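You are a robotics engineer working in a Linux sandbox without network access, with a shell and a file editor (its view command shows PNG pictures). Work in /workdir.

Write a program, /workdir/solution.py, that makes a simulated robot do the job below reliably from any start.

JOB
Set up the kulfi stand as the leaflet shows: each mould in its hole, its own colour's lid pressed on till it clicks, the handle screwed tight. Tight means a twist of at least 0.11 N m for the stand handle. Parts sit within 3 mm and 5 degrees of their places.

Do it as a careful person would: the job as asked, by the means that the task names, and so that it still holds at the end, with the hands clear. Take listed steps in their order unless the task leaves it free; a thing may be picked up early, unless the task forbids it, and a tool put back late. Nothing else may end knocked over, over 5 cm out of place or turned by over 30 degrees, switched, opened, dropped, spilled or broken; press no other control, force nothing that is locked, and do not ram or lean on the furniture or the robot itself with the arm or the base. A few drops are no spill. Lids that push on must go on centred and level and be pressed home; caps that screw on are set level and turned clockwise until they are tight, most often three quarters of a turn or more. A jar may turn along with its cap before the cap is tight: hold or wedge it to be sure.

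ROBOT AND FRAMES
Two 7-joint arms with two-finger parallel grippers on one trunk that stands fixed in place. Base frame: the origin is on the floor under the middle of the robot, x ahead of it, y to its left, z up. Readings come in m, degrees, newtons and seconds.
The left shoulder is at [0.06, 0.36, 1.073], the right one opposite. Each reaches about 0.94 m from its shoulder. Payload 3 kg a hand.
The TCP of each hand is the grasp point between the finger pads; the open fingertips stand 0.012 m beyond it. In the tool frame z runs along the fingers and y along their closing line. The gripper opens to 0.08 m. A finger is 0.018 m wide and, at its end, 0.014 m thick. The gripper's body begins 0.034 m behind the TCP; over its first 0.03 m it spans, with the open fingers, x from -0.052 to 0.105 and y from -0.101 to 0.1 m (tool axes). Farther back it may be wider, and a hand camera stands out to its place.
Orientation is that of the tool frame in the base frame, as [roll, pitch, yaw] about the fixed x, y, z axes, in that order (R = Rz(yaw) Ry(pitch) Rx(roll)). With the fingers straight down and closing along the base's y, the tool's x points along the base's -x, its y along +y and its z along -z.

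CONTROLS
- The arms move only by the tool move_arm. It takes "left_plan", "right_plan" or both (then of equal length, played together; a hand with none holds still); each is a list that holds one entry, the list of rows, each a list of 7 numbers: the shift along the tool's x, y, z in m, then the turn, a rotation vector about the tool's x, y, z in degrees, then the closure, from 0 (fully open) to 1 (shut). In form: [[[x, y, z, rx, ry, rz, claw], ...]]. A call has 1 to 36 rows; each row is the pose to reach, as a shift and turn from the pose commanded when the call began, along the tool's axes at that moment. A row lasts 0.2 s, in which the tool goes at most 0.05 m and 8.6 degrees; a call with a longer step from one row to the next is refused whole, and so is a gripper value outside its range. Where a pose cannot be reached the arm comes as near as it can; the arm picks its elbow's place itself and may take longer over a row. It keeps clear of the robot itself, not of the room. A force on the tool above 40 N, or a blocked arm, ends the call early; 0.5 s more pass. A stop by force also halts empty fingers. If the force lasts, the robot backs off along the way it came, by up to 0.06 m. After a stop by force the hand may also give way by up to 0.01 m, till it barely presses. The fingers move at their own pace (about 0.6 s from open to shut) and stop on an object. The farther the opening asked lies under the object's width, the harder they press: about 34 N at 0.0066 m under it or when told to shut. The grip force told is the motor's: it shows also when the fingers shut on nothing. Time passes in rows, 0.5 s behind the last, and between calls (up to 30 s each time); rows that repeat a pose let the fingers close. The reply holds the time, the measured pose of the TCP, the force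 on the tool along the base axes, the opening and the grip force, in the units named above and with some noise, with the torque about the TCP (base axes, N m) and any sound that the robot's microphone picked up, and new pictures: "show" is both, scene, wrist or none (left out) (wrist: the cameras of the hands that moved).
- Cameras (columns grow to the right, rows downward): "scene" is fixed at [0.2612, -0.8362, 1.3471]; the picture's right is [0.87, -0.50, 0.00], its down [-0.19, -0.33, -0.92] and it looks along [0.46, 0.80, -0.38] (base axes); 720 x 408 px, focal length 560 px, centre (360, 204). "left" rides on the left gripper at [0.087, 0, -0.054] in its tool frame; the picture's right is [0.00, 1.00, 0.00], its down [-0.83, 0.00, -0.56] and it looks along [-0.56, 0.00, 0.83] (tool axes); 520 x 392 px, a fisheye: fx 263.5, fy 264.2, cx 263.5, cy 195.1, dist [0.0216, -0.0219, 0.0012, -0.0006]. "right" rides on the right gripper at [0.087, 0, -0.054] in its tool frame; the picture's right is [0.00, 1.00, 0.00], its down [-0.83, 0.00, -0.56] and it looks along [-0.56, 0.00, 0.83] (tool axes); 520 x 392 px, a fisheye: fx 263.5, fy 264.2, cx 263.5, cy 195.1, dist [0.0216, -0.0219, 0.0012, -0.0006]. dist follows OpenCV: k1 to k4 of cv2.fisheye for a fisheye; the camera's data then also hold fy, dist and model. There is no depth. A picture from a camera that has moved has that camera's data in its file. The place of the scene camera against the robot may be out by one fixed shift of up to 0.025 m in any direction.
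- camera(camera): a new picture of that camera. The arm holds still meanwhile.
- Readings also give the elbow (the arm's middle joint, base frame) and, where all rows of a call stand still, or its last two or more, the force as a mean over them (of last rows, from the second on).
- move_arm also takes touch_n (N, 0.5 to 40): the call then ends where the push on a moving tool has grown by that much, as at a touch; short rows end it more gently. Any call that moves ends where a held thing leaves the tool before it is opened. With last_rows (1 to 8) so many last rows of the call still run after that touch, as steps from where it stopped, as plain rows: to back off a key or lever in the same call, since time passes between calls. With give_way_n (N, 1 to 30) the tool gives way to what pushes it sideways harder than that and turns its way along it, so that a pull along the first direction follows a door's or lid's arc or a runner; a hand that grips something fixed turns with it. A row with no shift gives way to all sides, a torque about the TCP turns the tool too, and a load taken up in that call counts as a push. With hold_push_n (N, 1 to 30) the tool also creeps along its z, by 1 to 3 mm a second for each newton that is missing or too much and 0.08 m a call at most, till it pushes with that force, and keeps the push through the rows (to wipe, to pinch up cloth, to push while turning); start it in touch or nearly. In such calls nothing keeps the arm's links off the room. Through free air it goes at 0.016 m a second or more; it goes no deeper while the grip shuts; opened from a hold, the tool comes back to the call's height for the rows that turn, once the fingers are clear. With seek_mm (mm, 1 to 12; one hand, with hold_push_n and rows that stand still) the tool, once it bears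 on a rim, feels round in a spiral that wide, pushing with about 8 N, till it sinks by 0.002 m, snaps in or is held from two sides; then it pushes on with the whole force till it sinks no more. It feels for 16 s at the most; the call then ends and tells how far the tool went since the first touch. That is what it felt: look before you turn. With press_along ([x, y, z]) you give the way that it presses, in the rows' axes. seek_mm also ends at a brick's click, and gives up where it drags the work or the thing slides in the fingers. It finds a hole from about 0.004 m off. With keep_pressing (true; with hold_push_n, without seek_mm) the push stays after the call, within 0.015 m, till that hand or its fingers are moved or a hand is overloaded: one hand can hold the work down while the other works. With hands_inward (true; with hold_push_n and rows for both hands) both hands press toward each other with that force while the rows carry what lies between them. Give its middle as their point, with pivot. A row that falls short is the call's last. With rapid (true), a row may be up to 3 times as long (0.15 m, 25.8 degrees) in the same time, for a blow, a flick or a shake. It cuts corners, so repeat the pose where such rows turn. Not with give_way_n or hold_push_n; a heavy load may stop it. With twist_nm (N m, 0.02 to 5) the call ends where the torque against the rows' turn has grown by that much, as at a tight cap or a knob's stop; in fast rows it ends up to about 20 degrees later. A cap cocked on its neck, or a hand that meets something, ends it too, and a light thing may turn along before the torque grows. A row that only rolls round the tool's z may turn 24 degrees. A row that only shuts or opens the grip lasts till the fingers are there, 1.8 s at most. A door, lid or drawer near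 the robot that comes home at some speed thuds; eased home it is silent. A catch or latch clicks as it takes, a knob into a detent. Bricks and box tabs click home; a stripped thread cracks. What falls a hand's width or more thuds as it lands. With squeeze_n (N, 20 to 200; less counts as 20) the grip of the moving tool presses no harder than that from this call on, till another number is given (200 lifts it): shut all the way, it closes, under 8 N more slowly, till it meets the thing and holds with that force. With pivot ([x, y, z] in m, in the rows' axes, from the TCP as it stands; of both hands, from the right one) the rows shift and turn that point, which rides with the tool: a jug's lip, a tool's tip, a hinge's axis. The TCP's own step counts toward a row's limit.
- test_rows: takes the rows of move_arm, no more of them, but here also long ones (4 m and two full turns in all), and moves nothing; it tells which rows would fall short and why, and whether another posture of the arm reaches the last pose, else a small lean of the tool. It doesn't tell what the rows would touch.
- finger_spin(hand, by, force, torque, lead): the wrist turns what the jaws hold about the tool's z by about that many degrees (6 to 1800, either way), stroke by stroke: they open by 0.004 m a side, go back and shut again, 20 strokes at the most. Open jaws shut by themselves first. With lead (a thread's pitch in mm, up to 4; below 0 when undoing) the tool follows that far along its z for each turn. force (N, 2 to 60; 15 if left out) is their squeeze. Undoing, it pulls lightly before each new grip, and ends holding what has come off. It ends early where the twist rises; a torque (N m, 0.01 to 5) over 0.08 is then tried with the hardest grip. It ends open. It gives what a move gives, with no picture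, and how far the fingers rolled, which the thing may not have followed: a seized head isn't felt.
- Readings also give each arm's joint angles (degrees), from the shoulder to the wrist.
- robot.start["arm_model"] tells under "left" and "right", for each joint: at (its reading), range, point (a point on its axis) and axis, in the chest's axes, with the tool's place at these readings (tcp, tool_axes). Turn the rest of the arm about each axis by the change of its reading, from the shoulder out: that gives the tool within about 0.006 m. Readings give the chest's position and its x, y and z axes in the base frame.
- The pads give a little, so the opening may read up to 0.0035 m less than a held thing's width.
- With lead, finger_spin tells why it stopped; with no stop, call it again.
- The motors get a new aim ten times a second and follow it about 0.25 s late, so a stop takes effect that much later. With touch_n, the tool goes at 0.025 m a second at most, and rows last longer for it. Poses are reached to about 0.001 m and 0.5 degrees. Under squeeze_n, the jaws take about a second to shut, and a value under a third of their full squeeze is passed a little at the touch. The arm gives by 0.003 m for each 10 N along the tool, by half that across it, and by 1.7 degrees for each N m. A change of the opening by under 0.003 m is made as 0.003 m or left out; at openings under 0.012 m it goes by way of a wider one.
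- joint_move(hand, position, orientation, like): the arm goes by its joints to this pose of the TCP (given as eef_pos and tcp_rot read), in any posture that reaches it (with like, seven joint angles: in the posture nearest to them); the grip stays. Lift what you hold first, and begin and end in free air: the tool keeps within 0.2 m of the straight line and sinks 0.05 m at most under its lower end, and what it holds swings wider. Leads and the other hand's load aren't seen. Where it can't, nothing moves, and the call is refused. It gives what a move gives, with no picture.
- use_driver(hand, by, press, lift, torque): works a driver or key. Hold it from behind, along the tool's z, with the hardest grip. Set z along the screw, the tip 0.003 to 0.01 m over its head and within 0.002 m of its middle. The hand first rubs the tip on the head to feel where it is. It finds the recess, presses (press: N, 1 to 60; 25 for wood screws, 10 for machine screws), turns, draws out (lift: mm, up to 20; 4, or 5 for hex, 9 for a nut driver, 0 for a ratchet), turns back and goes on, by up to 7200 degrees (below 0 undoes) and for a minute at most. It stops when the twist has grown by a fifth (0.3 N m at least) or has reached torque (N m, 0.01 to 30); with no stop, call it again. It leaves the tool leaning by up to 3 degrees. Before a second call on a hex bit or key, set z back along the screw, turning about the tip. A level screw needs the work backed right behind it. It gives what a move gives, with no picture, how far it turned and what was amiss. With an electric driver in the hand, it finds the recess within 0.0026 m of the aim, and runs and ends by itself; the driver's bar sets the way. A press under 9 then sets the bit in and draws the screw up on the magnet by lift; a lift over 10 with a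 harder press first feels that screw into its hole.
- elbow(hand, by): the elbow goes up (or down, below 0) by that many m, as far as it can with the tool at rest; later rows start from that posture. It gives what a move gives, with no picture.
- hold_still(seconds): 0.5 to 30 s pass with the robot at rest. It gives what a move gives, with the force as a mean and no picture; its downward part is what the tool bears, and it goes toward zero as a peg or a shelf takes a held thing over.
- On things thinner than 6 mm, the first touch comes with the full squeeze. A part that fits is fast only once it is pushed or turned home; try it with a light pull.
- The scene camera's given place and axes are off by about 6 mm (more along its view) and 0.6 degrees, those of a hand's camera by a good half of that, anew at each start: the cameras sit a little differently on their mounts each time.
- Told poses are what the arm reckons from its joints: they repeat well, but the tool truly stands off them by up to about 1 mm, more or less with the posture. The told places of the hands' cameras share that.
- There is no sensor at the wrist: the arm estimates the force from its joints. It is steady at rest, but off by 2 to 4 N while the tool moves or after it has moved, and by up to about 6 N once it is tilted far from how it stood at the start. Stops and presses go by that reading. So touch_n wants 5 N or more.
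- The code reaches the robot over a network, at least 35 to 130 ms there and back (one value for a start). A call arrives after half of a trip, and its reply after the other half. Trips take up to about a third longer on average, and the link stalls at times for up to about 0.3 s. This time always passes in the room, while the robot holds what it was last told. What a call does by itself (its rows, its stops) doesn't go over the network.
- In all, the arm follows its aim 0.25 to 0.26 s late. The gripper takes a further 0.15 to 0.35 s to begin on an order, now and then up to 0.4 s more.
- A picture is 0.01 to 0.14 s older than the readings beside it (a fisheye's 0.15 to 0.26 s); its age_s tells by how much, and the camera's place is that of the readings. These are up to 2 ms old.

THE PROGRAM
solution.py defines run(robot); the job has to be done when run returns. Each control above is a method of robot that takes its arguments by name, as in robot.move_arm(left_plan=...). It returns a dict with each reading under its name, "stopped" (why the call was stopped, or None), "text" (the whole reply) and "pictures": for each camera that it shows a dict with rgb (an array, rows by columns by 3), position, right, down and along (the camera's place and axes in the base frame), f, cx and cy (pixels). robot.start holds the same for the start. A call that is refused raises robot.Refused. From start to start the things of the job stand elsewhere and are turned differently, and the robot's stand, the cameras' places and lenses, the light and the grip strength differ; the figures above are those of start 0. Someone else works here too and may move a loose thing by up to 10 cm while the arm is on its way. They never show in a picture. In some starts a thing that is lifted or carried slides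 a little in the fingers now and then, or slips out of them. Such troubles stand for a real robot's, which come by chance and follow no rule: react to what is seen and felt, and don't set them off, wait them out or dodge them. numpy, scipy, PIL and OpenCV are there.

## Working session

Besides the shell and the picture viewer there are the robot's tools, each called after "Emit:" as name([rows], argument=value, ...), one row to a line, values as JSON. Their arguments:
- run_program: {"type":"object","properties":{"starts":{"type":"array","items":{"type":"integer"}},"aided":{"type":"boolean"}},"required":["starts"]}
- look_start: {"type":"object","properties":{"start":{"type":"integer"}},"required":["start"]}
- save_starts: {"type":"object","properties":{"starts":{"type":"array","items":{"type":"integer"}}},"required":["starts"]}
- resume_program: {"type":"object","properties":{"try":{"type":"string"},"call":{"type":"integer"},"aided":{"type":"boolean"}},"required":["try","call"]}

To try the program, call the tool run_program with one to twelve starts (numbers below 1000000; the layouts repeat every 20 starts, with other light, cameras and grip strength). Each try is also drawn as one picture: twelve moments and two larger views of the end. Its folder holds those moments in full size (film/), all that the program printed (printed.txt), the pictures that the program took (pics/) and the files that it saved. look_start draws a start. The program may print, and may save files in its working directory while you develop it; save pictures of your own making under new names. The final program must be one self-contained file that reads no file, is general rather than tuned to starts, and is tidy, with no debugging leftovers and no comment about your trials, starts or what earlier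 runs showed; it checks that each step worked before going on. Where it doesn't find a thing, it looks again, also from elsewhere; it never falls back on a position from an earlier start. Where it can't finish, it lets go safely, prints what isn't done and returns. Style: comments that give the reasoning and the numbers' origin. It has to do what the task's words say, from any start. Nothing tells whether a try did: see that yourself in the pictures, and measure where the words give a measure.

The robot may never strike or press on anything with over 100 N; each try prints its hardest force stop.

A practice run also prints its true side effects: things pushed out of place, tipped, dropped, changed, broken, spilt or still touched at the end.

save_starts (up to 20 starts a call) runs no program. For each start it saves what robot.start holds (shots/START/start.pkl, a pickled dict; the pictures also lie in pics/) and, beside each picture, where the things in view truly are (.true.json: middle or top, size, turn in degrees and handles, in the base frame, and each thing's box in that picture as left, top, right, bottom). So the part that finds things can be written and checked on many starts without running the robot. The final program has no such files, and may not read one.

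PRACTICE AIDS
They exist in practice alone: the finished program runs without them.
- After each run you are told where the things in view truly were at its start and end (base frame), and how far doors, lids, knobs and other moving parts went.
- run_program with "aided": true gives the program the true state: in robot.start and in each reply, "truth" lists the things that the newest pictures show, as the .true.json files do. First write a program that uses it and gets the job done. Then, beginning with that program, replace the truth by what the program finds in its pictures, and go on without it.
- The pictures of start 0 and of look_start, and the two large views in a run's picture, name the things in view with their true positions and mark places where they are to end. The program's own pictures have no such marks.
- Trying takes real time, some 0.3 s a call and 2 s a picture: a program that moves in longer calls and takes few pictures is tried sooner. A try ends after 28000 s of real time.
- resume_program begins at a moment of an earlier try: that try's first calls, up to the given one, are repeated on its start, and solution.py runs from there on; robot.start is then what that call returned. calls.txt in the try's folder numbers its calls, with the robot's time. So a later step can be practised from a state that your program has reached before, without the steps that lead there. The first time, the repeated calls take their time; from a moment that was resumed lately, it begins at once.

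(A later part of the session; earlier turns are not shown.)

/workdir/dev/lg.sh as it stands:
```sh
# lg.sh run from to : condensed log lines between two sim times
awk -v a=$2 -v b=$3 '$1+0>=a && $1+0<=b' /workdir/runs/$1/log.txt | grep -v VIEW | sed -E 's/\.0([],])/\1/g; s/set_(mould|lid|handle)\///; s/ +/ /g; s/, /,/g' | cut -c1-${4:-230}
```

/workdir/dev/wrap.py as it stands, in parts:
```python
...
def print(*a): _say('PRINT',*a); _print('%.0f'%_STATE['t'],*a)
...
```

```bash
cd /workdir; sh dev/lg.sh 012_start111 362 402 200; echo; sh dev/lg.sh 012_start117 355 382 200; echo;  sh dev/lg.sh 012_start119 338 365 200
```

```text
 363.8 #155 r press_lid 8 {'hold_push_n': 24} [732.2,-83.9,963] [-179.7,10.6,-119.9] w 0.0456 F [-4.6,-0.5,23.9] T 0.02 q [13,34,10,90,1,49,-40] heard: snap
 364.6 #156 r press_lid 1 [732.2,-83.9,963] [-179.7,10.5,-119.9] w 0.0456 F [0.7,0.4,13.1] T 0.04 q [13,34,10,90,1,49,-40] miss [0,0,0]
 366.4 #157 r back_out_and_look/let_go 2 [732.1,-84,963.1] [-179.7,10.5,-119.9] w 0.0536 F [0.3,-0.5,2] T 0.04 q [13,34,10,90,1,49,-40]
 367.9 #158 r back_out_and_look 5 [731.4,-84.3,1031.1] [179.8,10,-120] w 0.0536 F [-0.6,-0.1,-0.1] T 0.1 q [12,30,11,85,1,58,-39] miss [-0.8,-0.4,-6.9]
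 367.9 #158 STAND q 0.86 moved 1.7 err [-0.1,0.7,0.8] tilt 0.1/0 yaw 37.4
 367.9 #158 SEATED 5 lid True q 0.98 [-0.1,-0.6,0.3]
 367.9 #158 PLACE right lid 4 merit 12.0 yaw 20 lean 10
 367.9 #158 PICK right lid green merit 12.0 [0,-10,0] err [0.3,0.5,0] tilt 0.0/0
 371.7 #159 r pick 15 [616.6,-319.3,950.9] [-179.7,10.3,-179.9] w 0.0794 F [0.8,-0.9,1.5] T 0.06 q [5,7,-1,132,-2,30,6] miss [0.5,0.2,0.5]
 371.7 #159 PICK right lid green merit 12.0 [0,-10,0] err [0.9,0.5,0.3] tilt 0.1/0
 373.0 #160 r pick 1 [620.6,-319.4,931.5] [-179.9,9.9,-179.9] w 0.0536 F [0.2,-0.4,0.6] T 0.13 q [5,10,-1,132,-1,29,5] miss [0.4,0.1,0.5]
 375.8 #161 r pick 11 {'touch_n': 10} [629,-319.5,881.5] [-180,9.9,-179.9] w 0.0536 F [0.1,-1,-0.2] T 0.06 q [5,17,-1,130,-1,23,5] miss [0.2,-0,-0.3]
 377.4 #162 r pick/take 2 {'squeeze_n': 200} [629,-319.5,881.5] [-179.9,9.9,-179.9] w 0.0 F [0.1,-0.9,-0.1] T 0.05 q [5,17,-1,130,-1,23,5]
 379.0 #163 r pick/take 2 [629,-319.5,881.5] [-179.9,9.9,-179.9] w 0.0597 F [0.2,-1,-0.2] T 0.05 q [5,17,-1,130,-1,23,5]
 379.0 #163 PRINT Setback: the right hand missed the green lid.
 379.8 #164 l recover 1 [603.8,249.2,1152.3] [180,4.8,180] w 0.0505 F [2.1,-1,0.1] T 0.12 q [23,-4,-10,112,-2,67,13] miss [1.1,-0,0.3]
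 380.8 #165 r recover 2 [622.5,-320.3,921.1] [-179.9,9.9,-179.9] w 0.0597 F [0.6,-0.4,0.2] T 0.08 q [5,12,-1,131,-1,27,5] miss [0.5,-0.8,0.1]
 381.7 #166 l recover 1 [606.8,250.2,1113.1] [180,4.7,179.9] w 0.0505 F [2.1,-1.3,-0.2] T 0.08 q [22,-3,-10,116,-2,62,12] miss [-0,0.5,0.3]
 384.2 #167 r recover 6 [607.2,-370.1,1112.1] [179.8,5.1,179.8] w 0.0597 F [0.3,1.2,0.5] T 0.02 q [2,-4,-3,119,0,60,-1] miss [0.4,0.2,-0.7]
 384.2 #167 PLACE right lid 4 merit 12.0 yaw 20 lean 10
 384.2 #167 PICK right lid green merit 12.0 [0,-10,0] err [-31.1,-85.5,0.3] tilt 0.1/0
 386.4 #168 r pick 7 [616.8,-319.3,950.1] [-180,10.1,180] w 0.0794 F [-1,0,0.5] T 0.04 q [5,7,-0,132,-1,31,5] miss [0.1,0.2,-0.6]
 386.4 #168 PRINT Setback: the green lid is no longer where it was.
 387.3 #169 l recover 1 [603.2,249.4,1152.8] [180,4.8,180] w 0.0505 F [2.5,-1.7,-1.5] T 0.11 q [22,-4,-10,112,-2,67,13] miss [-0.2,-0.6,-0]
 388.3 #170 r recover 2 [609.6,-318.8,989.8] [-180,10.1,179.9] w 0.0794 F [-0.5,-0.3,0.4] T 0.0 q [5,2,-0,132,-1,36,6] miss [-0.2,0.6,0]
 389.3 #171 l recover 2 [606.8,250.2,1112.9] [180,4.8,179.9] w 0.0505 F [1.6,-0.9,-0.1] T -0.01 q [22,-2,-10,116,-2,61,12] miss [-0,0.5,0.1]
 390.8 #172 r recover 4 [606.7,-370.9,1113.1] [179.9,5.3,-179.9] w 0.0794 F [-0.1,-0.2,0.1] T 0.07 q [2,-5,-3,119,0,60,-1] miss [-0.1,-0.6,0.3]
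 390.8 #172 PLACE left lid 4 merit 12.0 yaw -0 lean 10
 390.8 #172 PICK left lid green merit 12.0 [-20,-10,-0] err [0.1,-0.3,-0] tilt 0.0/0
 393.2 #173 l pick 9 [602.8,110.1,949.8] [-179.9,10.2,160.1] w 0.0802 F [1.8,-1.1,2.4] T 0.05 q [27,13,-2,124,-0,33,5] miss [0.1,0.2,-0.6]
 393.2 #173 PICK left lid green merit 12.0 [-20,-10,-0] err [1,-0.2,0.1] tilt 0.0/0
 394.6 #174 l pick 1 [607.4,108.6,931.2] [180,10,160.1] w 0.054 F [1,-1.3,0.4] T 0.09 q [27,16,-2,123,-0,31,5] miss [0.5,-0.2,0.4]
 397.4 #175 l pick 11 {'touch_n': 10} [615.4,105.1,883] [-179.8,10.1,160.1] w 0.054 F [0.7,-0.5,2.1] T 0.1 q [27,22,-2,122,0,26,5] miss [0.4,-0.7,1.4]
 399.1 #176 l pick/take 2 {'squeeze_n': 200} [615.5,105.5,882.4] [-179.8,10.1,160.1] w 0.0448 F [0.9,-1.4,2.3] T 0.03 q [26,22,-2,122,0,26,5]
 400.2 #177 l pick 3 [615.2,105.8,911.6] [-179.9,10.1,160.1] w 0.0448 F [2.7,-1.8,-1.1] T -0.02 q [26,19,-2,122,-0,29,5] miss [-0,0.3,-0.7]
 400.2 #177 PLACE left lid 4 merit 12.0 yaw -0 lean 10

 356.6 #156 l park 10 [554.4,380.8,1111] [-179.6,5.4,179.8] w 0.0544 F [1.6,1,-0.7] T 0.08 q [1,-14,-4,129,-0,59,-2] miss [-0.9,0.7,-1.4]
 356.6 #156 PICK right lid green merit 12.0 [0,-10,0] err [-0.9,0.1,-0.1] tilt 0.0/0
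 358.5 #157 r pick 7 [562.4,-183.9,950.7] [-179.9,10.1,179.9] w 0.0796 F [0.7,1.5,0] T -0.11 q [33,4,-14,137,-5,30,24] miss [0.4,-0,0.3]
 358.5 #157 PICK right lid green merit 12.0 [0,-10,0] err [-0.8,0.2,-0.1] tilt 0.1/0
 359.8 #158 r pick 1 [565.2,-184,930.4] [-179.9,9.9,179.9] w 0.0556 F [0.7,-0.4,-0.4] T -0.24 q [33,7,-13,136,-4,28,23] miss [-0.4,-0.2,-0.2]
 362.4 #159 r pick 10 {'touch_n': 10} [575.1,-183.6,881.3] [-179.9,9.9,179.9] w 0.0556 F [1.1,2,-0.2] T -0.05 q [32,14,-12,135,-1,21,22] miss [0.9,0.2,-0.1]
 364.0 #160 r pick/take 2 {'squeeze_n': 200} [574.4,-183.4,881.5] [179.8,10.3,-179.7] w 0.0 F [-0.4,1.7,-1.5] T -0.32 q [31,14,-12,136,-1,21,21]
 365.5 #161 r pick/take 2 [574.4,-183.4,881.5] [179.8,10.3,-179.7] w 0.0596 F [-0.4,1.6,-1.4] T -0.29 q [31,14,-12,136,-1,21,21]
 365.5 #161 PRINT Setback: the right hand missed the green lid.
 366.3 #162 l recover 1 [551.4,381,1150.8] [-179.8,5.3,-180] w 0.0544 F [0.1,4.2,-0.3] T 0.0 q [1,-16,-3,125,-0,65,-2] miss [0.2,0.4,-0.8]
 367.1 #163 r recover 1 [567.4,-183.6,920.5] [179.8,10.3,-179.6] w 0.0596 F [0.8,2.5,-1.2] T -0.22 q [32,8,-13,137,-4,26,23] miss [-0.4,0.1,-0.2]
 367.8 #164 l recover 1 [555.4,380,1113.3] [180,4.8,-179.9] w 0.0544 F [0.8,-0.1,0] T 0.05 q [1,-13,-3,128,-1,60,-2] miss [0.1,-0.1,0.9]
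 369.6 #165 r recover 6 [554.5,-239.8,1112.9] [179.8,5,-179.9] w 0.0596 F [1.1,0.7,0.1] T -0.05 q [29,-12,-14,126,-4,60,17] miss [-0.8,0.1,0.5]
 369.6 #165 PLACE right lid 4 merit 12.0 yaw 25 lean 10
 369.6 #165 PICK right lid green merit 12.0 [0,-10,0] err [-67.8,14.2,-0.1] tilt 0.1/0
 371.6 #166 r pick 7 [562.5,-184.9,950.3] [-179.8,9.8,180] w 0.0796 F [-0.8,0.5,0.8] T -0.13 q [30,4,-10,136,-6,31,24] miss [0.4,-1.1,0]
 371.6 #166 PICK right lid green merit 12.0 [0,-10,0] err [-1,-0.1,-0.2] tilt 0.1/0
 374.3 #167 r pick 10 [628.5,-198.2,950.1] [-179.8,10,179.9] w 0.0796 F [0,1.4,-0.2] T -0.01 q [32,13,-16,125,1,33,16] miss [-0.4,-0.1,-0.2]
 374.3 #167 PICK right lid green merit 12.0 [0,-10,0] err [-1,0.2,-0.1] tilt 0.1/0
 375.6 #168 r pick 1 [632.8,-197.6,930.7] [-179.8,10,179.9] w 0.0536 F [0.6,2.5,1.1] T -0.18 q [32,16,-15,124,2,31,16] miss [0.5,0.2,0.1]
 378.4 #169 r pick 11 {'touch_n': 10} [641.2,-197.9,881.6] [179.7,10.2,179.9] w 0.0536 F [0.1,2.2,-0.4] T -0.17 q [29,22,-13,123,5,26,13] miss [0.2,-0.1,0.2]
 380.3 #170 r pick/take 2 {'squeeze_n': 200} [641.1,-197.9,881.6] [179.7,10.2,179.9] w 0.0452 F [0.3,2,-0.4] T -0.15 q [29,22,-13,123,5,25,13]
 381.4 #171 r pick 3 [641.6,-197.7,911] [179.7,10.1,179.9] w 0.0452 F [1,1.6,-1.6] T -0.15 q [30,19,-14,123,4,29,14] miss [0.5,0.1,-0.5]
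 381.4 #171 PLACE right lid 4 merit 12.0 yaw 25 lean 10

 338.6 #143 l back_out_and_look 5 [676.2,116.6,1031.2] [-180,10.1,134.9] w 0.0544 F [-1.3,-0.5,-0.3] T 0.11 q [23,17,-3,104,7,50,-28] miss [-0.1,0.8,-6.5]
 338.6 #143 STAND q 0.82 moved 0.8 err [-1.4,0.3,0.9] tilt 0.1/0 yaw 35.7
 338.6 #143 SEATED 0 lid True q 0.86 [-0.4,0.2,0.7]
 338.6 #143 PLACE left lid 5 merit 12.0 yaw 60 lean 10
 338.6 #143 PICK left lid orange merit 12.0 [0,-10,0] err [-1.2,-0.3,-0] tilt 0.0/0
 342.3 #144 l pick 15 [549.4,419,949.9] [179.9,10.1,179.9] w 0.08 F [-0.6,-1.4,1.7] T 0.18 q [8,-2,-16,145,1,28,-8] miss [-0.3,-0.7,-0.5]
 342.3 #144 PICK left lid orange merit 12.0 [0,-10,0] err [-0.5,-0.1,-0.1] tilt 0.1/0
 343.7 #145 l pick 1 [553.6,419.2,931] [179.9,10.1,179.9] w 0.054 F [-1,-1.8,1.5] T 0.22 q [9,1,-16,144,3,25,-10] miss [-0.2,-0.7,0.3]
 346.5 #146 l pick 11 {'touch_n': 10} [562,419.1,881.4] [179.9,10.1,179.9] w 0.054 F [-0.4,-1.5,0.7] T 0.18 q [8,10,-13,143,10,18,-15] miss [-0.5,-0.8,-0]
 348.3 #147 l pick/take 2 {'squeeze_n': 200} [562.2,419.2,881.7] [-179.9,9.8,179.9] w 0.0 F [-0.5,-1.2,0.7] T 0.16 q [8,10,-13,143,10,18,-15]
 349.9 #148 l pick/take 2 [562.2,418.8,881.7] [-179.9,9.8,179.9] w 0.0598 F [-0.1,-2.9,0.4] T 0.17 q [8,10,-13,143,10,18,-15]
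 349.9 #148 PRINT Setback: the left hand missed the orange lid.
 350.9 #149 l recover 2 [555.4,419.9,920.1] [-179.9,9.8,179.9] w 0.06 F [-0.1,-0.7,0.6] T 0.15 q [8,3,-15,144,5,24,-11] miss [0.1,0.4,-0.7]
 351.9 #150 r recover 2 [554.3,-230,1152.7] [-180,5,-180] w 0.06 F [-0.4,-0.8,-0.5] T -0.16 q [42,-13,-25,121,-8,66,20] miss [0.1,-0,0.3]
 353.6 #151 l recover 5 [557.3,390.7,1113.5] [180,5.1,-179.9] w 0.06 F [1,-1.2,0.2] T 0.15 q [12,-14,-15,128,-4,60,-1] miss [-0.3,0.4,0.6]
 354.4 #152 r recover 1 [557,-229.9,1113.4] [-180,5,-180] w 0.06 F [-0.2,-0.4,1.5] T -0.17 q [42,-11,-25,125,-7,61,20] miss [-0.6,-0.2,0.5]
 354.4 #152 PLACE left lid 5 merit 12.0 yaw 60 lean 10
 354.4 #152 PICK left lid orange merit 12.0 [0,-10,0] err [-31.5,56.9,-0.1] tilt 0.1/0
 356.4 #153 l pick 7 [550.7,419.6,950.5] [-179.9,9.7,180] w 0.08 F [-1.9,-1,2.1] T 0.27 q [11,-2,-18,144,1,28,-8] miss [0.3,-0.3,0.1]
 356.4 #153 PICK left lid orange merit 12.0 [0,-10,0] err [-0.2,0.2,-0.2] tilt 0.1/0
 359.2 #154 l pick 10 [581.6,362.7,950.4] [-180,9.9,-179.9] w 0.08 F [-0.8,-1.6,1.3] T 0.26 q [12,2,-13,139,1,29,-1] miss [-0.1,-0.5,0.2]
 359.2 #154 PICK left lid orange merit 12.0 [0,-10,0] err [-0,0.5,-0] tilt 0.2/0
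 360.5 #155 l pick 1 [585.2,363.6,931.2] [-180,9.9,-179.9] w 0.054 F [-0.7,-0.1,0.9] T 0.23 q [12,5,-12,139,2,26,-2] miss [-0.1,0.1,0.5]
 363.3 #156 l pick 11 {'touch_n': 10} [594.1,363.6,881.1] [-180,9.9,-179.9] w 0.054 F [-0.8,-0.5,2.1] T 0.3 q [11,13,-11,138,7,20,-5] miss [0.1,0.1,-0.4]
 365.0 #157 l pick/take 2 {'squeeze_n': 200} [594.2,363.6,881.6] [179.8,10.2,180] w 0.0452 F [-1.3,-1.1,-0.1] T 0.24 q [11,13,-11,138,6,19,-5]
```

```bash
cd /workdir; for r in runs/012_*; do echo $r; grep -h "HELD" $r/log.txt | python3 -c "
import sys,re
for l in sys.stdin:
    m=re.search(r'change \[(.*?)\] \[(.*?)\]',l); a=eval('['+m[1]+']'); b=eval('['+m[2]+']'); q=float(re.search(r' q ([\d.]+)',l)[1])
    if max(map(abs,a))>4.5 or abs(b[1])>7 or q<0.55: print('  ',l.strip()[:190])
"; grep -o " q \[[^]]*\]" $r/log.txt | python3 -c "
import sys,numpy as np
Q=np.array([eval(l[3:]) for l in sys.stdin]); print('   q4min',Q[:,3].min(),'q7',Q[:,6].min(),Q[:,6].max(),'q6',Q[:,5].min(),Q[:,5].max())"; done; grep -h "left the tool" runs/012_*/log.txt | cut -c1-120; grep -h -o "heard.*" runs/012_*/log.txt | sed 's/ miss.*//' | cut -c1-60| sort | uniq -c
```

```text
runs/012_start103
   50.6 #19 HELD mould q 0.90 change [7.4, -2.5, -0.4] [-1.6, -0.7, 10.3] | fit err [0.7, -0.3, 0.2] tilt 36.4/36 | prior err [-4.9, -4.8, 4.9] tilt 35.8/36
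   q4min 61.0 q7 -155.0 90.0 q6 22.0 78.0
runs/012_start104
   178.9 #78 HELD mould q 0.87 change [-5.0, -1.6, 2.8] [-0.7, 2.8, 4.5] | fit err [-0.1, 1.7, -0.2] tilt 39.2/39 | prior err [-2.0, 5.6, -3.2] tilt 36.1/39
   q4min 65.0 q7 -155.0 94.0 q6 21.0 77.0
runs/012_start106
   50.2 #19 HELD mould q 0.92 change [5.1, -0.3, 0.6] [-0.9, 0.1, 6.1] | fit err [-0.5, -0.7, 0.6] tilt 36.3/36 | prior err [-4.9, -3.7, 4.4] tilt 35.8/36
   q4min 56.0 q7 -158.0 95.0 q6 22.0 81.0
runs/012_start109
   q4min 88.0 q7 -156.0 97.0 q6 18.0 70.0
runs/012_start110
   188.2 #78 HELD mould q 0.86 change [6.4, 0.9, -0.9] [1.0, -1.1, -6.7] | fit err [-0.4, -1.2, -0.4] tilt 35.5/36 | prior err [-4.7, 3.1, 3.7] tilt 36.0/36
   q4min 52.0 q7 -156.0 92.0 q6 22.0 82.0
runs/012_start111
   51.0 #19 HELD mould q 0.91 change [5.1, -0.5, -0.8] [-0.9, -1.1, 5.9] | fit err [-0.3, 0.6, 0.0] tilt 35.3/36 | prior err [-4.4, -2.8, 3.4] tilt 35.9/36
   98.2 #39 HELD mould q 0.81 change [0.4, -0.4, -5.2] [0.0, -23.0, 0.8] | fit err [0.1, 0.6, 0.3] tilt 12.2/13 | prior err [-0.1, 12.6, 5.0] tilt 35.8/13
   146.3 #60 HELD mould q 0.65 change [-9.2, 0.3, 1.3] [0.0, 1.3, 0.0] | fit err [0.0, 3.3, 0.3] tilt 37.0/35 | prior err [-0.3, 8.8, -7.1] tilt 35.8/35
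   403.6 #178 HELD lid q 0.54 change [-0.9, 0.1, 1.4] [-0.2, -0.7, 0.0] | fit err [2.3, 0.1, -0.5] tilt 1.0/1 | prior err [1.1, 0.0, 0.7] tilt 0.3/1 kept
   q4min 59.0 q7 -155.0 98.0 q6 22.0 80.0
runs/012_start113
   188.2 #79 HELD mould q 0.93 change [2.7, 0.3, -4.8] [0.7, -3.2, -4.3] | fit err [0.4, -0.5, -0.1] tilt 33.1/34 | prior err [-2.6, 2.7, -0.3] tilt 36.0/34
   q4min 78.0 q7 -155.0 97.0 q6 18.0 70.0
runs/012_start115
   191.3 #78 HELD mould q 0.92 change [-4.7, -1.0, 3.4] [-0.3, 1.4, 1.8] | fit err [-0.2, -0.4, -0.1] tilt 37.6/37 | prior err [-0.5, 4.5, -1.6] tilt 36.2/37
   q4min 86.0 q7 -159.0 96.0 q6 18.0 69.0
runs/012_start117
   50.4 #19 HELD mould q 0.79 change [4.6, -0.0, -2.1] [0.8, -0.8, -5.3] | fit err [-0.6, -1.4, -0.1] tilt 35.3/35 | prior err [-4.8, 2.8, 1.9] tilt 35.7/35
   275.0 #118 HELD mould q 0.51 change [-1.5, 1.6, 1.0] [-0.0, -1.7, -0.8] | fit err [-1.5, 2.4, -0.5] tilt 34.3/35 | prior err [-0.5, -0.3, -0.5] tilt 36.0/35 kept
   463.1 #213 HELD lid q 0.51 change [-2.0, -0.6, 1.1] [-0.5, -0.7, 0.1] | fit err [0.5, -0.3, -0.8] tilt 0.4/0 | prior err [-1.7, 0.2, -0.1] tilt 0.5/0 kept
   q4min 75.0 q7 -158.0 103.0 q6 18.0 73.0
runs/012_start118
   q4min 63.0 q7 -160.0 98.0 q6 19.0 79.0
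runs/012_start119
   q4min 72.0 q7 -161.0 94.0 q6 18.0 75.0
runs/012_start127
   q4min 50.0 q7 -156.0 85.0 q6 18.0 83.0
     72 heard: snap
```

```bash
cd /workdir; for r in runs/010_* runs/011_*; do echo $r; grep -h "HELD" $r/log.txt | python3 -c "
import sys,re
for l in sys.stdin:
    m=re.search(r'change \[(.*?)\] \[(.*?)\]',l); a=eval('['+m[1]+']'); b=eval('['+m[2]+']'); q=float(re.search(r' q ([\d.]+)',l)[1])
    if max(map(abs,a))>6 or abs(b[1])>7 or ('mould' not in l and max(map(abs,a))>3.5): print('  ',l.strip()[:190])
"; done; sh dev/lg.sh 012_start111 84 118 190;  sh dev/lg.sh 012_start111 130 150 190
```

```text
runs/010_start0
runs/010_start12
runs/010_start16
runs/010_start7
runs/011_start20
   467.1 #211 HELD handle q 0.77 change [8.8, -0.4, -4.4] [-0.0, -7.8, 0.0] | fit err [2.0, 0.6, 2.6] tilt 8.1/0 | prior err [5.5, 3.2, -0.6] tilt 0.3/0
runs/011_start27
   98.6 #39 HELD mould q 0.89 change [-9.6, 1.1, 1.7] [-0.0, -2.1, -0.5] | fit err [-0.0, -0.7, 1.8] tilt 33.7/35 | prior err [0.7, -8.8, -4.2] tilt 35.8/35
   483.4 #211 HELD handle q 0.74 change [7.1, 0.9, -1.5] [0.5, -8.4, -0.1] | fit err [1.6, 1.6, -0.3] tilt 8.2/0 | prior err [3.4, 2.0, -1.0] tilt 0.3/0
   490.6 #215 HELD handle q 0.70 change [-1.4, -0.1, -4.1] [-0.1, 4.6, 0.0] | fit err [0.3, 0.3, 3.2] tilt 4.9/9 | prior err [1.8, 1.2, -1.0] tilt 0.3/9
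runs/011_start32
   181.9 #78 HELD mould q 0.80 change [1.0, 0.8, -3.0] [0.0, -17.0, -0.1] | fit err [0.7, 0.4, 1.1] tilt 18.5/19 | prior err [0.0, 9.4, 5.8] tilt 35.8/19
   271.1 #118 HELD mould q 0.73 change [-2.2, -0.3, -0.4] [0.0, -8.8, 0.0] | fit err [-0.3, -1.0, 1.5] tilt 27.1/26 | prior err [-0.6, -7.8, 3.0] tilt 36.0/26
   314.9 #137 HELD lid q 0.77 change [2.7, 0.5, -4.4] [0.2, -0.5, -0.0] | fit err [-0.1, 0.2, 2.7] tilt 0.7/0 | prior err [2.6, -1.9, -1.1] tilt 0.2/0
   387.2 #174 HELD lid q 0.95 change [2.0, 0.4, -4.6] [-0.0, -0.5, 0.0] | fit err [-0.3, -0.1, 3.4] tilt 0.7/0 | prior err [2.0, -1.6, -0.8] tilt 0.2/0
   413.2 #187 HELD lid q 0.94 change [3.5, 0.4, -4.0] [-0.3, -0.5, 0.1] | fit err [0.1, 1.6, 3.9] tilt 0.6/0 | prior err [-0.0, -2.5, 0.5] tilt 0.2/0
   462.8 #212 HELD handle q 0.79 change [6.6, -0.2, -2.2] [0.4, -7.8, -0.1] | fit err [1.8, 0.6, 0.9] tilt 7.7/0 | prior err [3.1, 1.9, -0.5] tilt 0.2/0
runs/011_start41
   477.5 #211 HELD handle q 0.74 change [0.7, 0.2, -4.8] [0.8, 0.6, -0.2] | fit err [0.4, 0.4, 4.0] tilt 1.1/1 | prior err [2.1, 1.9, -0.4] tilt 0.4/1
runs/011_start48
   208.6 #88 HELD mould q 0.69 change [6.9, 0.4, 0.6] [-0.2, 2.2, 1.1] | fit err [1.1, -2.5, 0.4] tilt 38.3/36 | prior err [-0.2, -8.4, 4.6] tilt 36.1/36
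   498.4 #221 HELD handle q 0.73 change [0.5, -0.4, -3.7] [-0.2, 0.5, 0.0] | fit err [0.4, -0.7, 2.7] tilt 0.7/1 | prior err [1.4, 0.2, -0.8] tilt 0.2/1
runs/011_start65
runs/011_start74
   272.1 #118 HELD mould q 0.86 change [-8.6, 0.3, 0.7] [-0.0, -1.5, -0.4] | fit err [0.1, -1.5, 0.6] tilt 34.4/35 | prior err [0.1, -7.9, -5.4] tilt 35.9/35
   486.7 #223 HELD handle q 0.74 change [1.6, 0.3, -5.2] [0.1, 0.1, -0.0] | fit err [-1.5, -0.5, 4.2] tilt 0.2/0 | prior err [0.7, 0.7, -0.6] tilt 0.2/0
runs/011_start99
   65.1 #25 HELD mould q 0.65 change [-9.6, -0.7, 12.6] [2.1, 0.8, -0.4] | fit err [4.5, -2.3, -9.1] tilt 2.0/3 | prior err [-5.0, 3.6, 1.6] tilt 0.4/3
   111.0 #46 HELD mould q 0.73 change [-7.6, -0.6, 7.3] [-0.4, 2.2, 0.1] | fit err [1.9, -2.6, -8.4] tilt 2.5/2 | prior err [-3.2, 2.2, -2.6] tilt 0.2/2
   140.4 #59 HELD mould q 0.47 change [9.9, 1.1, -0.4] [-0.0, 6.6, -1.4] | fit err [0.3, 9.0, -3.5] tilt 42.4/35 | prior err [0.2, -0.8, 1.2] tilt 35.9/35 kept
   154.3 #65 HELD mould q 0.78 change [-1.4, -1.0, 11.0] [0.2, 0.2, -0.0] | fit err [2.8, 0.5, -8.8] tilt 0.4/1 | prior err [-0.5, -0.4, 1.8] tilt 0.1/1
   199.9 #85 HELD mould q 0.66 change [-8.0, -0.1, 8.2] [0.2, -0.6, -0.0] | fit err [2.5, 0.5, -8.2] tilt 0.8/1 | prior err [-7.0, -1.8, -1.5] tilt 0.1/1
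   300.6 #142 HELD mould q 0.58 change [-8.9, -1.0, 8.6] [0.9, -0.5, -0.2] | fit err [4.8, -3.0, -9.5] tilt 1.0/2 | prior err [-4.6, 2.3, -2.6] tilt 0.0/2
   329.9 #155 HELD lid q 0.61 change [-7.8, -0.2, 8.7] [-0.7, -0.5, 0.1] | fit err [0.1, -0.2, -6.6] tilt 1.0/0 | prior err [-6.4, 6.4, 0.6] tilt 0.1/0
   435.1 #210 HELD lid q 0.39 change [-10.2, -0.9, 9.2] [0.1, -1.1, -0.0] | fit err [1.9, -1.5, -7.5] tilt 1.1/0 | prior err [-8.9, 3.4, -0.2] tilt 0.1/0 kept
   439.4 #214 HELD lid q 0.39 change [-9.5, -1.0, 8.8] [0.4, 0.1, -0.1] | fit err [0.7, -1.4, -7.0] tilt 0.4/1 | prior err [-9.2, 3.3, 0.1] tilt 0.1/1 kept
 85.0 #34 l pick 11 {'touch_n': 10} [727.2,188.4,891.7] [-179.8,9.9,-179] w 0.0555 F [-0.2,-1.8,0.6] T 0.08 q [1,34,16,102,-18,37,28] miss [0.6,0.1,0.3]
 87.0 #35 l pick/take 2 {'squeeze_n': 24} [727.2,188.4,891.6] [-179.8,9.9,-179] w 0.0338 F [0,-1.6,0.8] T 0.07 q [1,34,16,102,-18,37,28]
 88.2 #36 l pick 3 [721.1,188,920.6] [-179.8,9.9,-179] w 0.0338 F [2.5,-1.4,-0.3] T 0.05 q [-0,30,16,104,-17,39,27] miss [-0.6,-0.3,-0.5]
 92.2 #37 l hand_over 17 [638.7,-59.5,1067.5] [179.7,55.2,89.7] w 0.0342 F [2.3,0.6,-0.1] T -0.26 q [-28,43,69,106,19,29,-80] miss [-0.5,-0,0.3]
 97.0 #38 r hand_over 17 [637.9,-110.4,1127.8] [-179.8,46,-90.1] w 0.0635 F [-1.4,0.7,-0.6] T -0.07 q [60,11,-52,108,60,69,-105] miss [-0.6,-1.4,0.4]
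 98.2 #39 l hand_over 3 [638.9,-59.6,1067.1] [179.8,55.2,89.9] w 0.0342 F [1.9,-0.9,-2.5] T -0.1 q [-28,43,69,106,19,29,-80] miss [-0.1,-0.1,-0.2]
 98.2 #39 HELD mould q 0.81 change [0.4,-0.4,-5.2] [0,-23,0.8] | fit err [0.1,0.6,0.3] tilt 12.2/13 | prior err [-0.1,12.6,5] tilt 35.8/13 
 100.1 #40 r hand_over 4 [638.2,-84.8,1118.2] [-179,22,-89.9] w 0.0635 F [0.4,0.3,-0.5] T 0.07 q [68,15,-52,101,36,66,-87] miss [0.1,-1.6,0.5]
 101.9 #41 r hand_over 6 {'touch_n': 10} [637.9,-77.3,1093] [-179.1,22.1,-89.8] w 0.0635 F [-1.6,0.4,0.3] T 0.05 q [67,17,-51,103,38,63,-89] miss [-0.6,0.6,-0.3]
 104.6 #42 r hand_over/take 2 {'squeeze_n': 24} [638.1,-78,1093.5] [-179.3,22.3,-89.5] w 0.0346 F [-1.3,0.4,-0.3] T 0.01 q [66,17,-51,103,38,64,-89]
 106.3 #43 l hand_over/let_go 2 [638.6,-59.7,1067.1] [179.8,55.2,89.8] w 0.06 F [0.1,1.6,-4.1] T 0.04 q [-28,43,69,106,19,29,-80]
 110.4 #44 l hand_over 17 [609.6,247.2,1112.6] [179.7,4.8,179.9] w 0.06 F [1.4,-0.8,-0.8] T -0.05 q [-78,-24,82,115,26,66,-7] miss [0.4,-0.7,0.9]
 110.4 #44 PLACE right mould 5 merit 12.0 yaw 60 lean 10
 112.4 #45 r line_up 7 [734.2,-85,1060.5] [179.6,10.2,-120] w 0.0353 F [0,0.6,1] T 0.05 q [57,40,-52,80,40,70,-58] miss [-0.4,0.3,-0.4]
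 112.4 #45 HELD mould q 0.93 change [-0.1,-0.1,0.5] [0.4,0.4,-0.1] | fit err [0.2,1,-0.2] tilt 0.3/1 | prior err [-0,1.2,0.3] tilt 0.4/1 
 112.4 #45 STAND q 0.87 moved 0.7 err [-0.1,0.1,-0.3] tilt 0.0/0 yaw 37.0
 113.5 #46 r set_mould 1 [733.4,-85.6,1042.3] [179.5,10.6,-119.9] w 0.0353 F [0.2,-0.1,1.3] T -0.06 q [58,41,-52,82,42,68,-60] miss [-0.5,-0.1,0.9]
 117.1 #47 r set_mould 15 {'touch_n': 10} [734,-85.8,969.2] [179.5,10.6,-119.9] w 0.0353 F [-0.6,0.4,1.2] T -0.01 q [58,45,-50,86,46,62,-63] miss [0.1,-0.3,-0.2]
 132.3 #55 l pick 11 {'touch_n': 10} [722.9,267.8,891.4] [-180,10.3,-179.2] w 0.0562 F [2.1,-0.2,0.6] T 0.07 q [-124,-45,126,105,50,44,-20] miss [-0.7,-0,-0.1]
 134.7 #56 l pick/take 2 {'squeeze_n': 24} [724,267.6,891.9] [-180,10.3,-179.2] w 0.0338 F [0.7,-2.3,0.8] T 0.07 q [-124,-46,126,105,50,44,-20]
 135.7 #57 l pick 2 [718.7,268.6,921.4] [-180,10.2,-179.2] w 0.0338 F [2.1,-3.7,-1.7] T 0.16 q [-121,-43,123,106,47,46,-19] miss [0.7,0.9,0.4]
 140.4 #58 l hand_over 17 [638.7,-58.5,1068.6] [-179.9,55.6,90.1] w 0.0315 F [-0.1,-0.8,-1.5] T 0.12 q [-118,-26,138,100,84,64,-109] miss [-0.2,0.6,1.2]
 144.4 #59 r hand_over 17 [638.4,-108.1,1127.6] [179.7,45.5,-90.3] w 0.0642 F [-1.4,1,-1.3] T -0.24 q [140,-13,-123,109,40,57,-95] miss [-0.4,0.1,-0.9]
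 146.3 #60 l hand_over 3 [638.7,-59.1,1068.1] [-179.9,55.6,90.1] w 0.0315 F [0.8,-0.3,-0.5] T 0.03 q [-118,-27,138,100,84,64,-109] miss [-0.1,-0.3,0.1]
 146.3 #60 HELD mould q 0.65 change [-9.2,0.3,1.3] [0,1.3,0] | fit err [0,3.3,0.3] tilt 37.0/35 | prior err [-0.3,8.8,-7.1] tilt 35.8/35 
 147.7 #61 r hand_over 1 [638.8,-103.6,1118.3] [-179.9,46.9,-90] w 0.0642 F [-0.8,1.1,-0.3] T -0.1 q [140,-14,-122,110,41,55,-96] miss [-0.2,0.3,0.1]
 149.3 #62 r hand_over 5 {'touch_n': 10} [638.8,-88.9,1098.1] [-180,46.9,-90.1] w 0.0642 F [-0.4,0.3,-0.3] T -0.08 q [142,-17,-122,111,40,51,-96] miss [-0.2,-0.1,-0.1]Traceback (most recent call last):
  File "<string>", line 4, in <module>
    m=re.search(r'change \[(.*?)\] \[(.*?)\]',l); a=eval('['+m[1]+']'); b=eval('['+m[2]+']'); q=float(re.search(r' q ([\d.]+)',l)[1])
                                                             ~^^^
TypeError: 'NoneType' object is not subscriptable
Traceback (most recent call last):
  File "<string>", line 4, in <module>
    m=re.search(r'change \[(.*?)\] \[(.*?)\]',l); a=eval('['+m[1]+']'); b=eval('['+m[2]+']'); q=float(re.search(r' q ([\d.]+)',l)[1])
                                                             ~^^^
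TypeError: 'NoneType' object is not subscriptable
```

```bash
cd /workdir; for r in 012_start103 012_start127; do grep "tighten" runs/$r/log.txt | grep -v VIEW | sed -E 's/\.0([],])/\1/g; s/ +/ /g; s/, /,/g; s/q \[[^]]*\]//' | cut -c1-190 | tail -24; echo; done
```

```text
 518.8 #243 r tighten 11 [679.6,-51,1008.3] [-179.9,0.2,12.1] w 0.05 F [-0.7,0.1,-0.4] T 0.1 
 519.5 #244 r tighten 1 [680.5,-49.6,1014.1] [179.8,-0.2,11.2] w 0.05 F [-0.4,0,-0.9] T -0.02  miss [0.5,0.7,-0.2]
 521.1 #245 r tighten/take 2 {'squeeze_n': 200} [680.5,-49.9,1014.1] [179.9,-0.2,11.2] w 0.0311 F [-0.6,-0.3,-1.2] T 0.01 
 522.3 #246 r tighten 3 {'hold_push_n': 13} [680.6,-49.8,1014.1] [179.8,-0.5,11.2] w 0.0311 F [-3.8,-2.8,13.9] T 0.01 
 529.6 #247 r tighten 30 {'hold_push_n': 13,'twist_nm': 0.25} [680.6,-49.7,1013.1] [179.9,0.6,-168.7] w 0.0311 F [-2.5,-1.1,12.6] T 0.0 
 530.4 #248 r tighten 1 [680.6,-49.7,1013.1] [179.9,0.6,-168.7] w 0.0311 F [-1.4,0,6.3] T 0.0  miss [0,0,0]
 532.1 #249 r tighten/let_go 2 [680.6,-49.7,1013.1] [179.9,0.6,-168.7] w 0.05 F [0.2,0.4,-0.1] T 0.04 
 534.5 #250 r tighten 9 [679.9,-49.9,1009.2] [-179.8,-0.4,11.8] w 0.05 F [-1.1,-0.3,0.3] T 0.04 
 535.2 #251 r tighten 1 [680.1,-49.6,1013.7] [179.8,-0.1,11] w 0.05 F [-0.3,0.5,-0.2] T 0.0  miss [0.1,0.7,-0.6]
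 536.9 #252 r tighten/take 2 {'squeeze_n': 200} [680,-49.7,1013.6] [180,0.3,11] w 0.0311 F [0.3,1.6,-0.9] T 0.02 
 538.0 #253 r tighten 3 {'hold_push_n': 13} [680.1,-49.6,1013.5] [-180,0,11] w 0.0311 F [-3.1,-0.9,14.4] T 0.03 
 544.6 #254 r tighten 30 {'hold_push_n': 13,'twist_nm': 0.25} [681.6,-49.7,1012.9] [-179.9,0.2,-168.6] w 0.0311 F [-0.8,-0.1,13.4] T 0.17 
 545.4 #255 r tighten 1 [681.6,-49.7,1012.9] [-179.9,0.1,-168.6] w 0.0311 F [0.3,0.6,7.2] T 0.15  miss [0,0,0]
 547.1 #256 r tighten/let_go 2 [681.6,-49.7,1012.9] [-179.9,0.1,-168.6] w 0.05 F [-0.2,0.4,-0.4] T 0.01 
 549.5 #257 r tighten 9 [679.6,-49.7,1007.7] [179.8,0.4,11.4] w 0.05 F [-1.3,-0.2,-1] T 0.0 
 550.2 #258 r tighten 1 [680.8,-51.5,1014.8] [-180,-0.3,11.1] w 0.05 F [0.1,-0.2,-1.7] T 0.0  miss [0.8,-1.2,0.5]
 552.1 #259 r tighten/take 2 {'squeeze_n': 200} [680.6,-51.1,1014.8] [179.9,-0.3,11.1] w 0.0308 F [0.4,-0.2,-1.3] T 0.02 
 553.2 #260 r tighten 3 {'hold_push_n': 13} [680.6,-51,1014.8] [179.9,-0.6,11.1] w 0.0308 F [-2.5,-2.4,14] T 0.03 
 554.1 #261 r tighten 30 {'hold_push_n': 13,'twist_nm': 0.25} [680.8,-50.7,1014] [-179.8,-0.5,10.2] w 0.0308 F [0,0.1,0.6] T 0.09  stopped in row 2 (right hand): the torque grew by the amoun
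 555.9 #262 r tighten 6 {'hold_push_n': 13} [681.6,-50.7,1013.5] [-180,-0.7,4.6] w 0.0305 F [-0.9,0,12.3] T 0.29 
 556.6 #263 r tighten 1 [681.6,-50.8,1013.6] [-180,-0.6,4.6] w 0.0305 F [0.2,1.3,5.3] T 0.22  miss [0,-0.1,0.1]
 558.2 #264 r tighten/let_go 2 [681.6,-50.8,1013.5] [-180,-0.6,4.6] w 0.0505 F [-0.2,0.1,-0.8] T 0.0 
 559.5 #265 r tighten 4 [680.9,-50.9,1069.6] [-180,-0.6,4.1] w 0.0505 F [-1,-0.6,-0.7] T 0.06  miss [-0.7,-0.1,-3.9]
 561.3 #266 r tighten 6 [681.4,-51.4,1070.1] [-179.6,0.2,-108.9] w 0.0505 F [-0.5,0.5,-0.4] T 0.08 

 521.8 #241 l tighten 11 [741,31.4,1008.9] [-180,0.2,-130.6] w 0.0504 F [1.3,3.1,0.9] T -0.03 
 522.6 #242 l tighten 1 [740.7,31.5,1012.5] [-180,-0.3,-131.3] w 0.0504 F [1.4,0.7,-0.2] T 0.05  miss [-0.2,0.1,-1]
 524.6 #243 l tighten/take 2 {'squeeze_n': 200} [740.6,31.7,1013] [179.9,-0.3,-131.2] w 0.0304 F [1.5,1.8,0.3] T 0.08 
 525.8 #244 l tighten 3 {'hold_push_n': 13} [740.6,31.7,1012.9] [-180,-0.2,-131.2] w 0.0304 F [0.1,2.7,13.7] T 0.07 
 532.3 #245 l tighten 30 {'hold_push_n': 13,'twist_nm': 0.25} [741.2,31.6,1012.1] [179.8,0.3,49.2] w 0.0304 F [2.5,0.1,13.3] T -0.1 
 533.1 #246 l tighten 1 [741.3,31.8,1012.2] [179.8,0.3,49.2] w 0.0304 F [2.2,0.2,9.4] T -0.11  miss [0.1,0.2,0.1]
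 534.9 #247 l tighten/let_go 2 [741.3,31.9,1012.2] [179.8,0.3,49.2] w 0.0504 F [1.4,2,2.3] T -0.12 
 537.2 #248 l tighten 9 [741.1,31.9,1007.3] [-179.9,-0.3,-130.6] w 0.0504 F [3.1,2.3,0.9] T 0.11 
 538.0 #249 l tighten 1 [740.8,31.6,1013.5] [180,0.2,-131.2] w 0.0504 F [0.9,1.2,0.6] T 0.08  miss [-0.1,0.2,0]
 539.3 #250 l tighten/take 2 {'squeeze_n': 200} [740.8,31.4,1013.7] [180,0.2,-131.2] w 0.0304 F [0.6,0.7,0.4] T 0.18 
 540.5 #251 l tighten 3 {'hold_push_n': 13} [740.8,31.4,1013.7] [180,0.2,-131.2] w 0.0304 F [-1,1.5,12.3] T 0.17 
 547.0 #252 l tighten 30 {'hold_push_n': 13,'twist_nm': 0.25} [742.6,31.9,1012.7] [179.9,0.1,49.2] w 0.0304 F [3.6,-0.6,12.8] T -0.09 
 547.8 #253 l tighten 1 [742.5,31.8,1012.7] [179.9,0,49.2] w 0.0304 F [5.2,0,8.3] T -0.13  miss [-0.1,-0.1,0]
 549.4 #254 l tighten/let_go 2 [742.6,31.9,1012.6] [179.9,0.1,49.2] w 0.0504 F [1.4,0,1] T -0.27 
 551.7 #255 l tighten 9 [741.1,30.9,1008.9] [179.9,0,-130.8] w 0.0504 F [1.7,0.7,1.4] T 0.02 
 552.5 #256 l tighten 1 [740.3,31.6,1012.7] [179.8,0,-131.3] w 0.0504 F [1.4,0.9,1] T -0.08  miss [-0.6,0.2,-0.8]
 553.9 #257 l tighten/take 2 {'squeeze_n': 200} [740.1,31.4,1012.9] [179.7,0,-131.3] w 0.03 F [1.6,0.5,1.2] T -0.07 
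 555.0 #258 l tighten 3 {'hold_push_n': 13} [740.1,31.4,1012.8] [179.8,0,-131.3] w 0.03 F [0.5,1.3,13.2] T -0.07 
 556.0 #259 l tighten 30 {'hold_push_n': 13,'twist_nm': 0.25} [740.4,31.7,1012.8] [179.8,0,-134.1] w 0.03 F [1.7,2.1,1] T -0.11  stopped in row 2 (left hand): the torque grew by the amount a
 557.7 #260 l tighten 6 {'hold_push_n': 13} [740.9,31,1012.5] [-179.9,0.1,-139.3] w 0.03 F [0.1,2.2,12.6] T 0.43 
 558.5 #261 l tighten 1 [741,31,1012.5] [180,0.1,-139.4] w 0.03 F [0.7,1.8,6.5] T 0.42  miss [0.1,0,0]
 560.2 #262 l tighten/let_go 2 [740.9,31,1012.5] [-180,0.1,-139.3] w 0.05 F [0.2,2.3,-0.5] T 0.1 
 561.6 #263 l tighten 4 [741.2,31.6,1068] [179.6,0.1,-140.3] w 0.05 F [1.9,1.8,1.7] T 0.02  miss [0.2,0.6,-4.5]
 563.4 #264 l tighten 6 [740.4,30.3,1067.2] [-179.9,-0.2,108.9] w 0.05 F [1.6,1.7,1.7] T -0.03 
```

```bash
cd /workdir; python3 - <<'E'
import re,glob
for r in sorted(glob.glob('runs/01[12]_*')):
    L=[l for l in open(r+'/log.txt') if 'tighten' in l and ' T ' in l]
    out=[]; tot=0
    for i,l in enumerate(L):
        if 'twist_nm' in l:
            T=lambda k:float(re.search(r' T (\S+)',L[k])[1]); yaw=lambda k:float(re.search(r'\] \[\S+ \S+ (\S+)\]',L[k])[1]); z=lambda k:float(re.search(r', ([\d.]+)\] \[',L[k])[1])
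            d=(yaw(i-1)-yaw(i))%360; tot+=d
            if 'stop' in l.lower(): out.append('STOP@%.0f T %s z%.1f'%(tot,[T(k) for k in range(i-1,min(i+4,len(L)))],z(i)))
            else: out.append('%.2f/%.2f'%(T(i),T(i+2)))
    print(r[5:],*out)
E
grep -h PLACE runs/01[12]*/log.txt | awk '{print $5,$8}' | sort -k1,1 -k2,2n | uniq -c | awk '{printf "%s:%s×%s ",$2,$3,$1}' | cut -c1-900; echo;  grep -h PICK runs/01[12]*/log.txt | awk '{print $5,int($8)}' | sort -k1,1 -k2,2n | uniq -c | awk '{printf "%s:%s×%s ",$2,$3,$1}'
```

```text
011_start20 -0.19/-0.18 -0.18/-0.18 -0.15/-0.12 -0.23/-0.25 STOP@1078 T [-0.19, -0.14, 0.28, 0.2, -0.13] z1016.6
011_start27
011_start32 0.09/0.10 0.09/0.07 0.05/0.08 -0.04/-0.01 STOP@1079 T [0.08, 0.19, 0.4, 0.26, -0.02] z1014.4
011_start41 -0.04/-0.04 -0.02/-0.03 -0.02/0.00 -0.05/-0.06 0.11/-0.04 STOP@1086 T [-0.09, 0.07, 0.36, 0.34, 0.02] z1014.2
011_start48 -0.19/-0.17 -0.07/-0.09 -0.21/-0.26 -0.17/-0.16 0.04/-0.12 STOP@1082 T [-0.24, -0.31, 0.22, 0.02, -0.23] z1013.4
011_start65 -0.06/-0.04 -0.13/-0.06 -0.12/-0.12 0.04/0.02 0.21/0.08 STOP@1081 T [0.04, 0.19, 0.43, 0.25, 0.01] z1014.0
011_start74 -0.07/-0.03 -0.12/-0.10 -0.07/-0.08 -0.06/-0.07 STOP@1072 T [-0.14, 0.17, 0.14, 0.13, -0.03] z1013.1 STOP@1081 T [0.01, -0.03, 0.46, 0.37, 0.04] z1014.1
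011_start99 STOP@240 T [-0.11, 0.02, 0.01, 0.02, -0.16] z1005.0 STOP@480 T [-0.05, 0.0, -0.02, -0.02, -0.03] z1003.9 STOP@720 T [-0.01, -0.08, -0.08, -0.04, -0.1] z1005.2 STOP@900 T [-0.16, 0.11, 0.11, 0.11, -0.03] z1005.2 STOP@1073 T [-0.08, -0.02, 0.12, 0.09, -0.01] z1005.1 STOP@1079 T [-0.06, -0.01, 0.32, 0.32, 0.04] z1005.0
012_start103 -0.01/0.01 0.11/0.12 0.04/0.08 0.00/0.04 0.17/0.01 STOP@1081 T [0.03, 0.09, 0.29, 0.22, 0.0] z1014.0
012_start104 0.12/0.16 0.02/0.06 STOP@489 T [-0.2, 0.04, -0.18, -0.19, -0.19] z1015.5 STOP@658 T [-0.03, 0.14, 0.04, 0.03, 0.01] z1013.5 -0.02/-0.04 STOP@903 T [-0.13, 0.04, 0.09, 0.08, 0.08] z1014.6 STOP@1056 T [-0.08, -0.04, 0.06, 0.05, -0.13] z1014.3 STOP@1056 T [0.1, 0.13, 0.33, 0.3, 0.01] z1014.0
012_start106 0.06/0.08 -0.03/0.00 -0.11/-0.08 0.03/0.01 STOP@989 T [-0.16, 0.12, -0.07, -0.06, -0.06] z1013.7 STOP@1064 T [-0.04, -0.16, 0.27, 0.25, 0.11] z1014.2
012_start109 0.06/0.06 0.01/0.00 -0.09/-0.06 -0.06/-0.05 0.13/-0.05 STOP@1082 T [-0.22, -0.02, 0.12, 0.01, 0.01] z1013.5 STOP@1083 T [-0.1, -0.08, 0.0, -0.01, -0.04] z1014.3 STOP@1085 T [-0.13, -0.08, 0.13, 0.08, -0.15] z1013.8 STOP@1091 T [-0.14, -0.02, 0.35, 0.17, -0.11] z1013.6
012_start110 -0.23/-0.22 -0.16/-0.13 -0.25/-0.23 -0.09/-0.10 0.10/0.04 STOP@1086 T [-0.17, -0.08, 0.03, 0.04, -0.13] z1014.0 STOP@1089 T [-0.11, -0.07, 0.37, 0.17, -0.07] z1013.7
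012_start111 -0.01/0.02 0.07/0.11 0.06/0.08 STOP@788 T [-0.02, 0.12, 0.12, 0.12, 0.11] z1013.6 0.05/0.03 STOP@1075 T [0.06, 0.09, 0.28, 0.25, 0.08] z1013.9
012_start113 0.10/0.13 -0.08/-0.05 0.06/0.09 0.03/0.06 STOP@1063 T [0.0, 0.08, 0.23, 0.22, 0.07] z1012.5
012_start115 -0.03/-0.05 -0.10/-0.12 0.05/-0.01 -0.05/-0.07 STOP@982 T [-0.2, 0.02, 0.04, 0.04, 0.03] z1013.3 STOP@1061 T [-0.2, -0.16, 0.08, 0.06, -0.1] z1013.6 STOP@1066 T [-0.14, 0.03, 0.25, 0.19, -0.06] z1013.6
012_start117 STOP@189 T [-0.06, 0.06, 0.07, 0.08, 0.07] z1013.3 0.03/0.06 0.18/0.15 -0.02/0.01 STOP@1075 T [0.07, 0.07, 0.42, 0.3, 0.0] z1012.7
012_start118 -0.17/-0.16 STOP@313 T [-0.34, -0.09, -0.17, -0.17, -0.16] z1014.4 STOP@346 T [-0.31, -0.26, -0.36, -0.36, -0.37] z1014.2 -0.10/-0.09 -0.32/-0.33 STOP@941 T [-0.28, -0.14, -0.05, -0.05, -0.04] z1013.3 STOP@1057 T [-0.21, -0.2, 0.27, 0.21, -0.11] z1013.7
012_start119 0.15/0.09 0.16/0.18 0.12/0.15 0.20/0.20 STOP@948 T [0.04, 0.12, 0.02, 0.02, 0.01] z1014.7 STOP@1061 T [0.07, -0.03, 0.26, 0.26, 0.09] z1014.0
012_start127 -0.06/-0.03 -0.24/-0.21 -0.09/-0.06 -0.10/-0.12 -0.09/-0.27 STOP@1081 T [-0.07, -0.11, 0.43, 0.42, 0.1] z1012.8
handle:12.0×49 lid:2.5×2 lid:2.8×2 lid:7.5×2 lid:11.9×2 lid:12.0×240 mould:8.7×2 mould:11.4×2 mould:11.9×2 mould:12.0×237 

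handle:12×50 lid:11×1 lid:12×252 mould:2×1 mould:3×1 mould:4×5 mould:5×6 mould:6×4 mould:7×1 mould:8×7 mould:9×8 mould:10×11 mould:11×20 mould:12×187 
```

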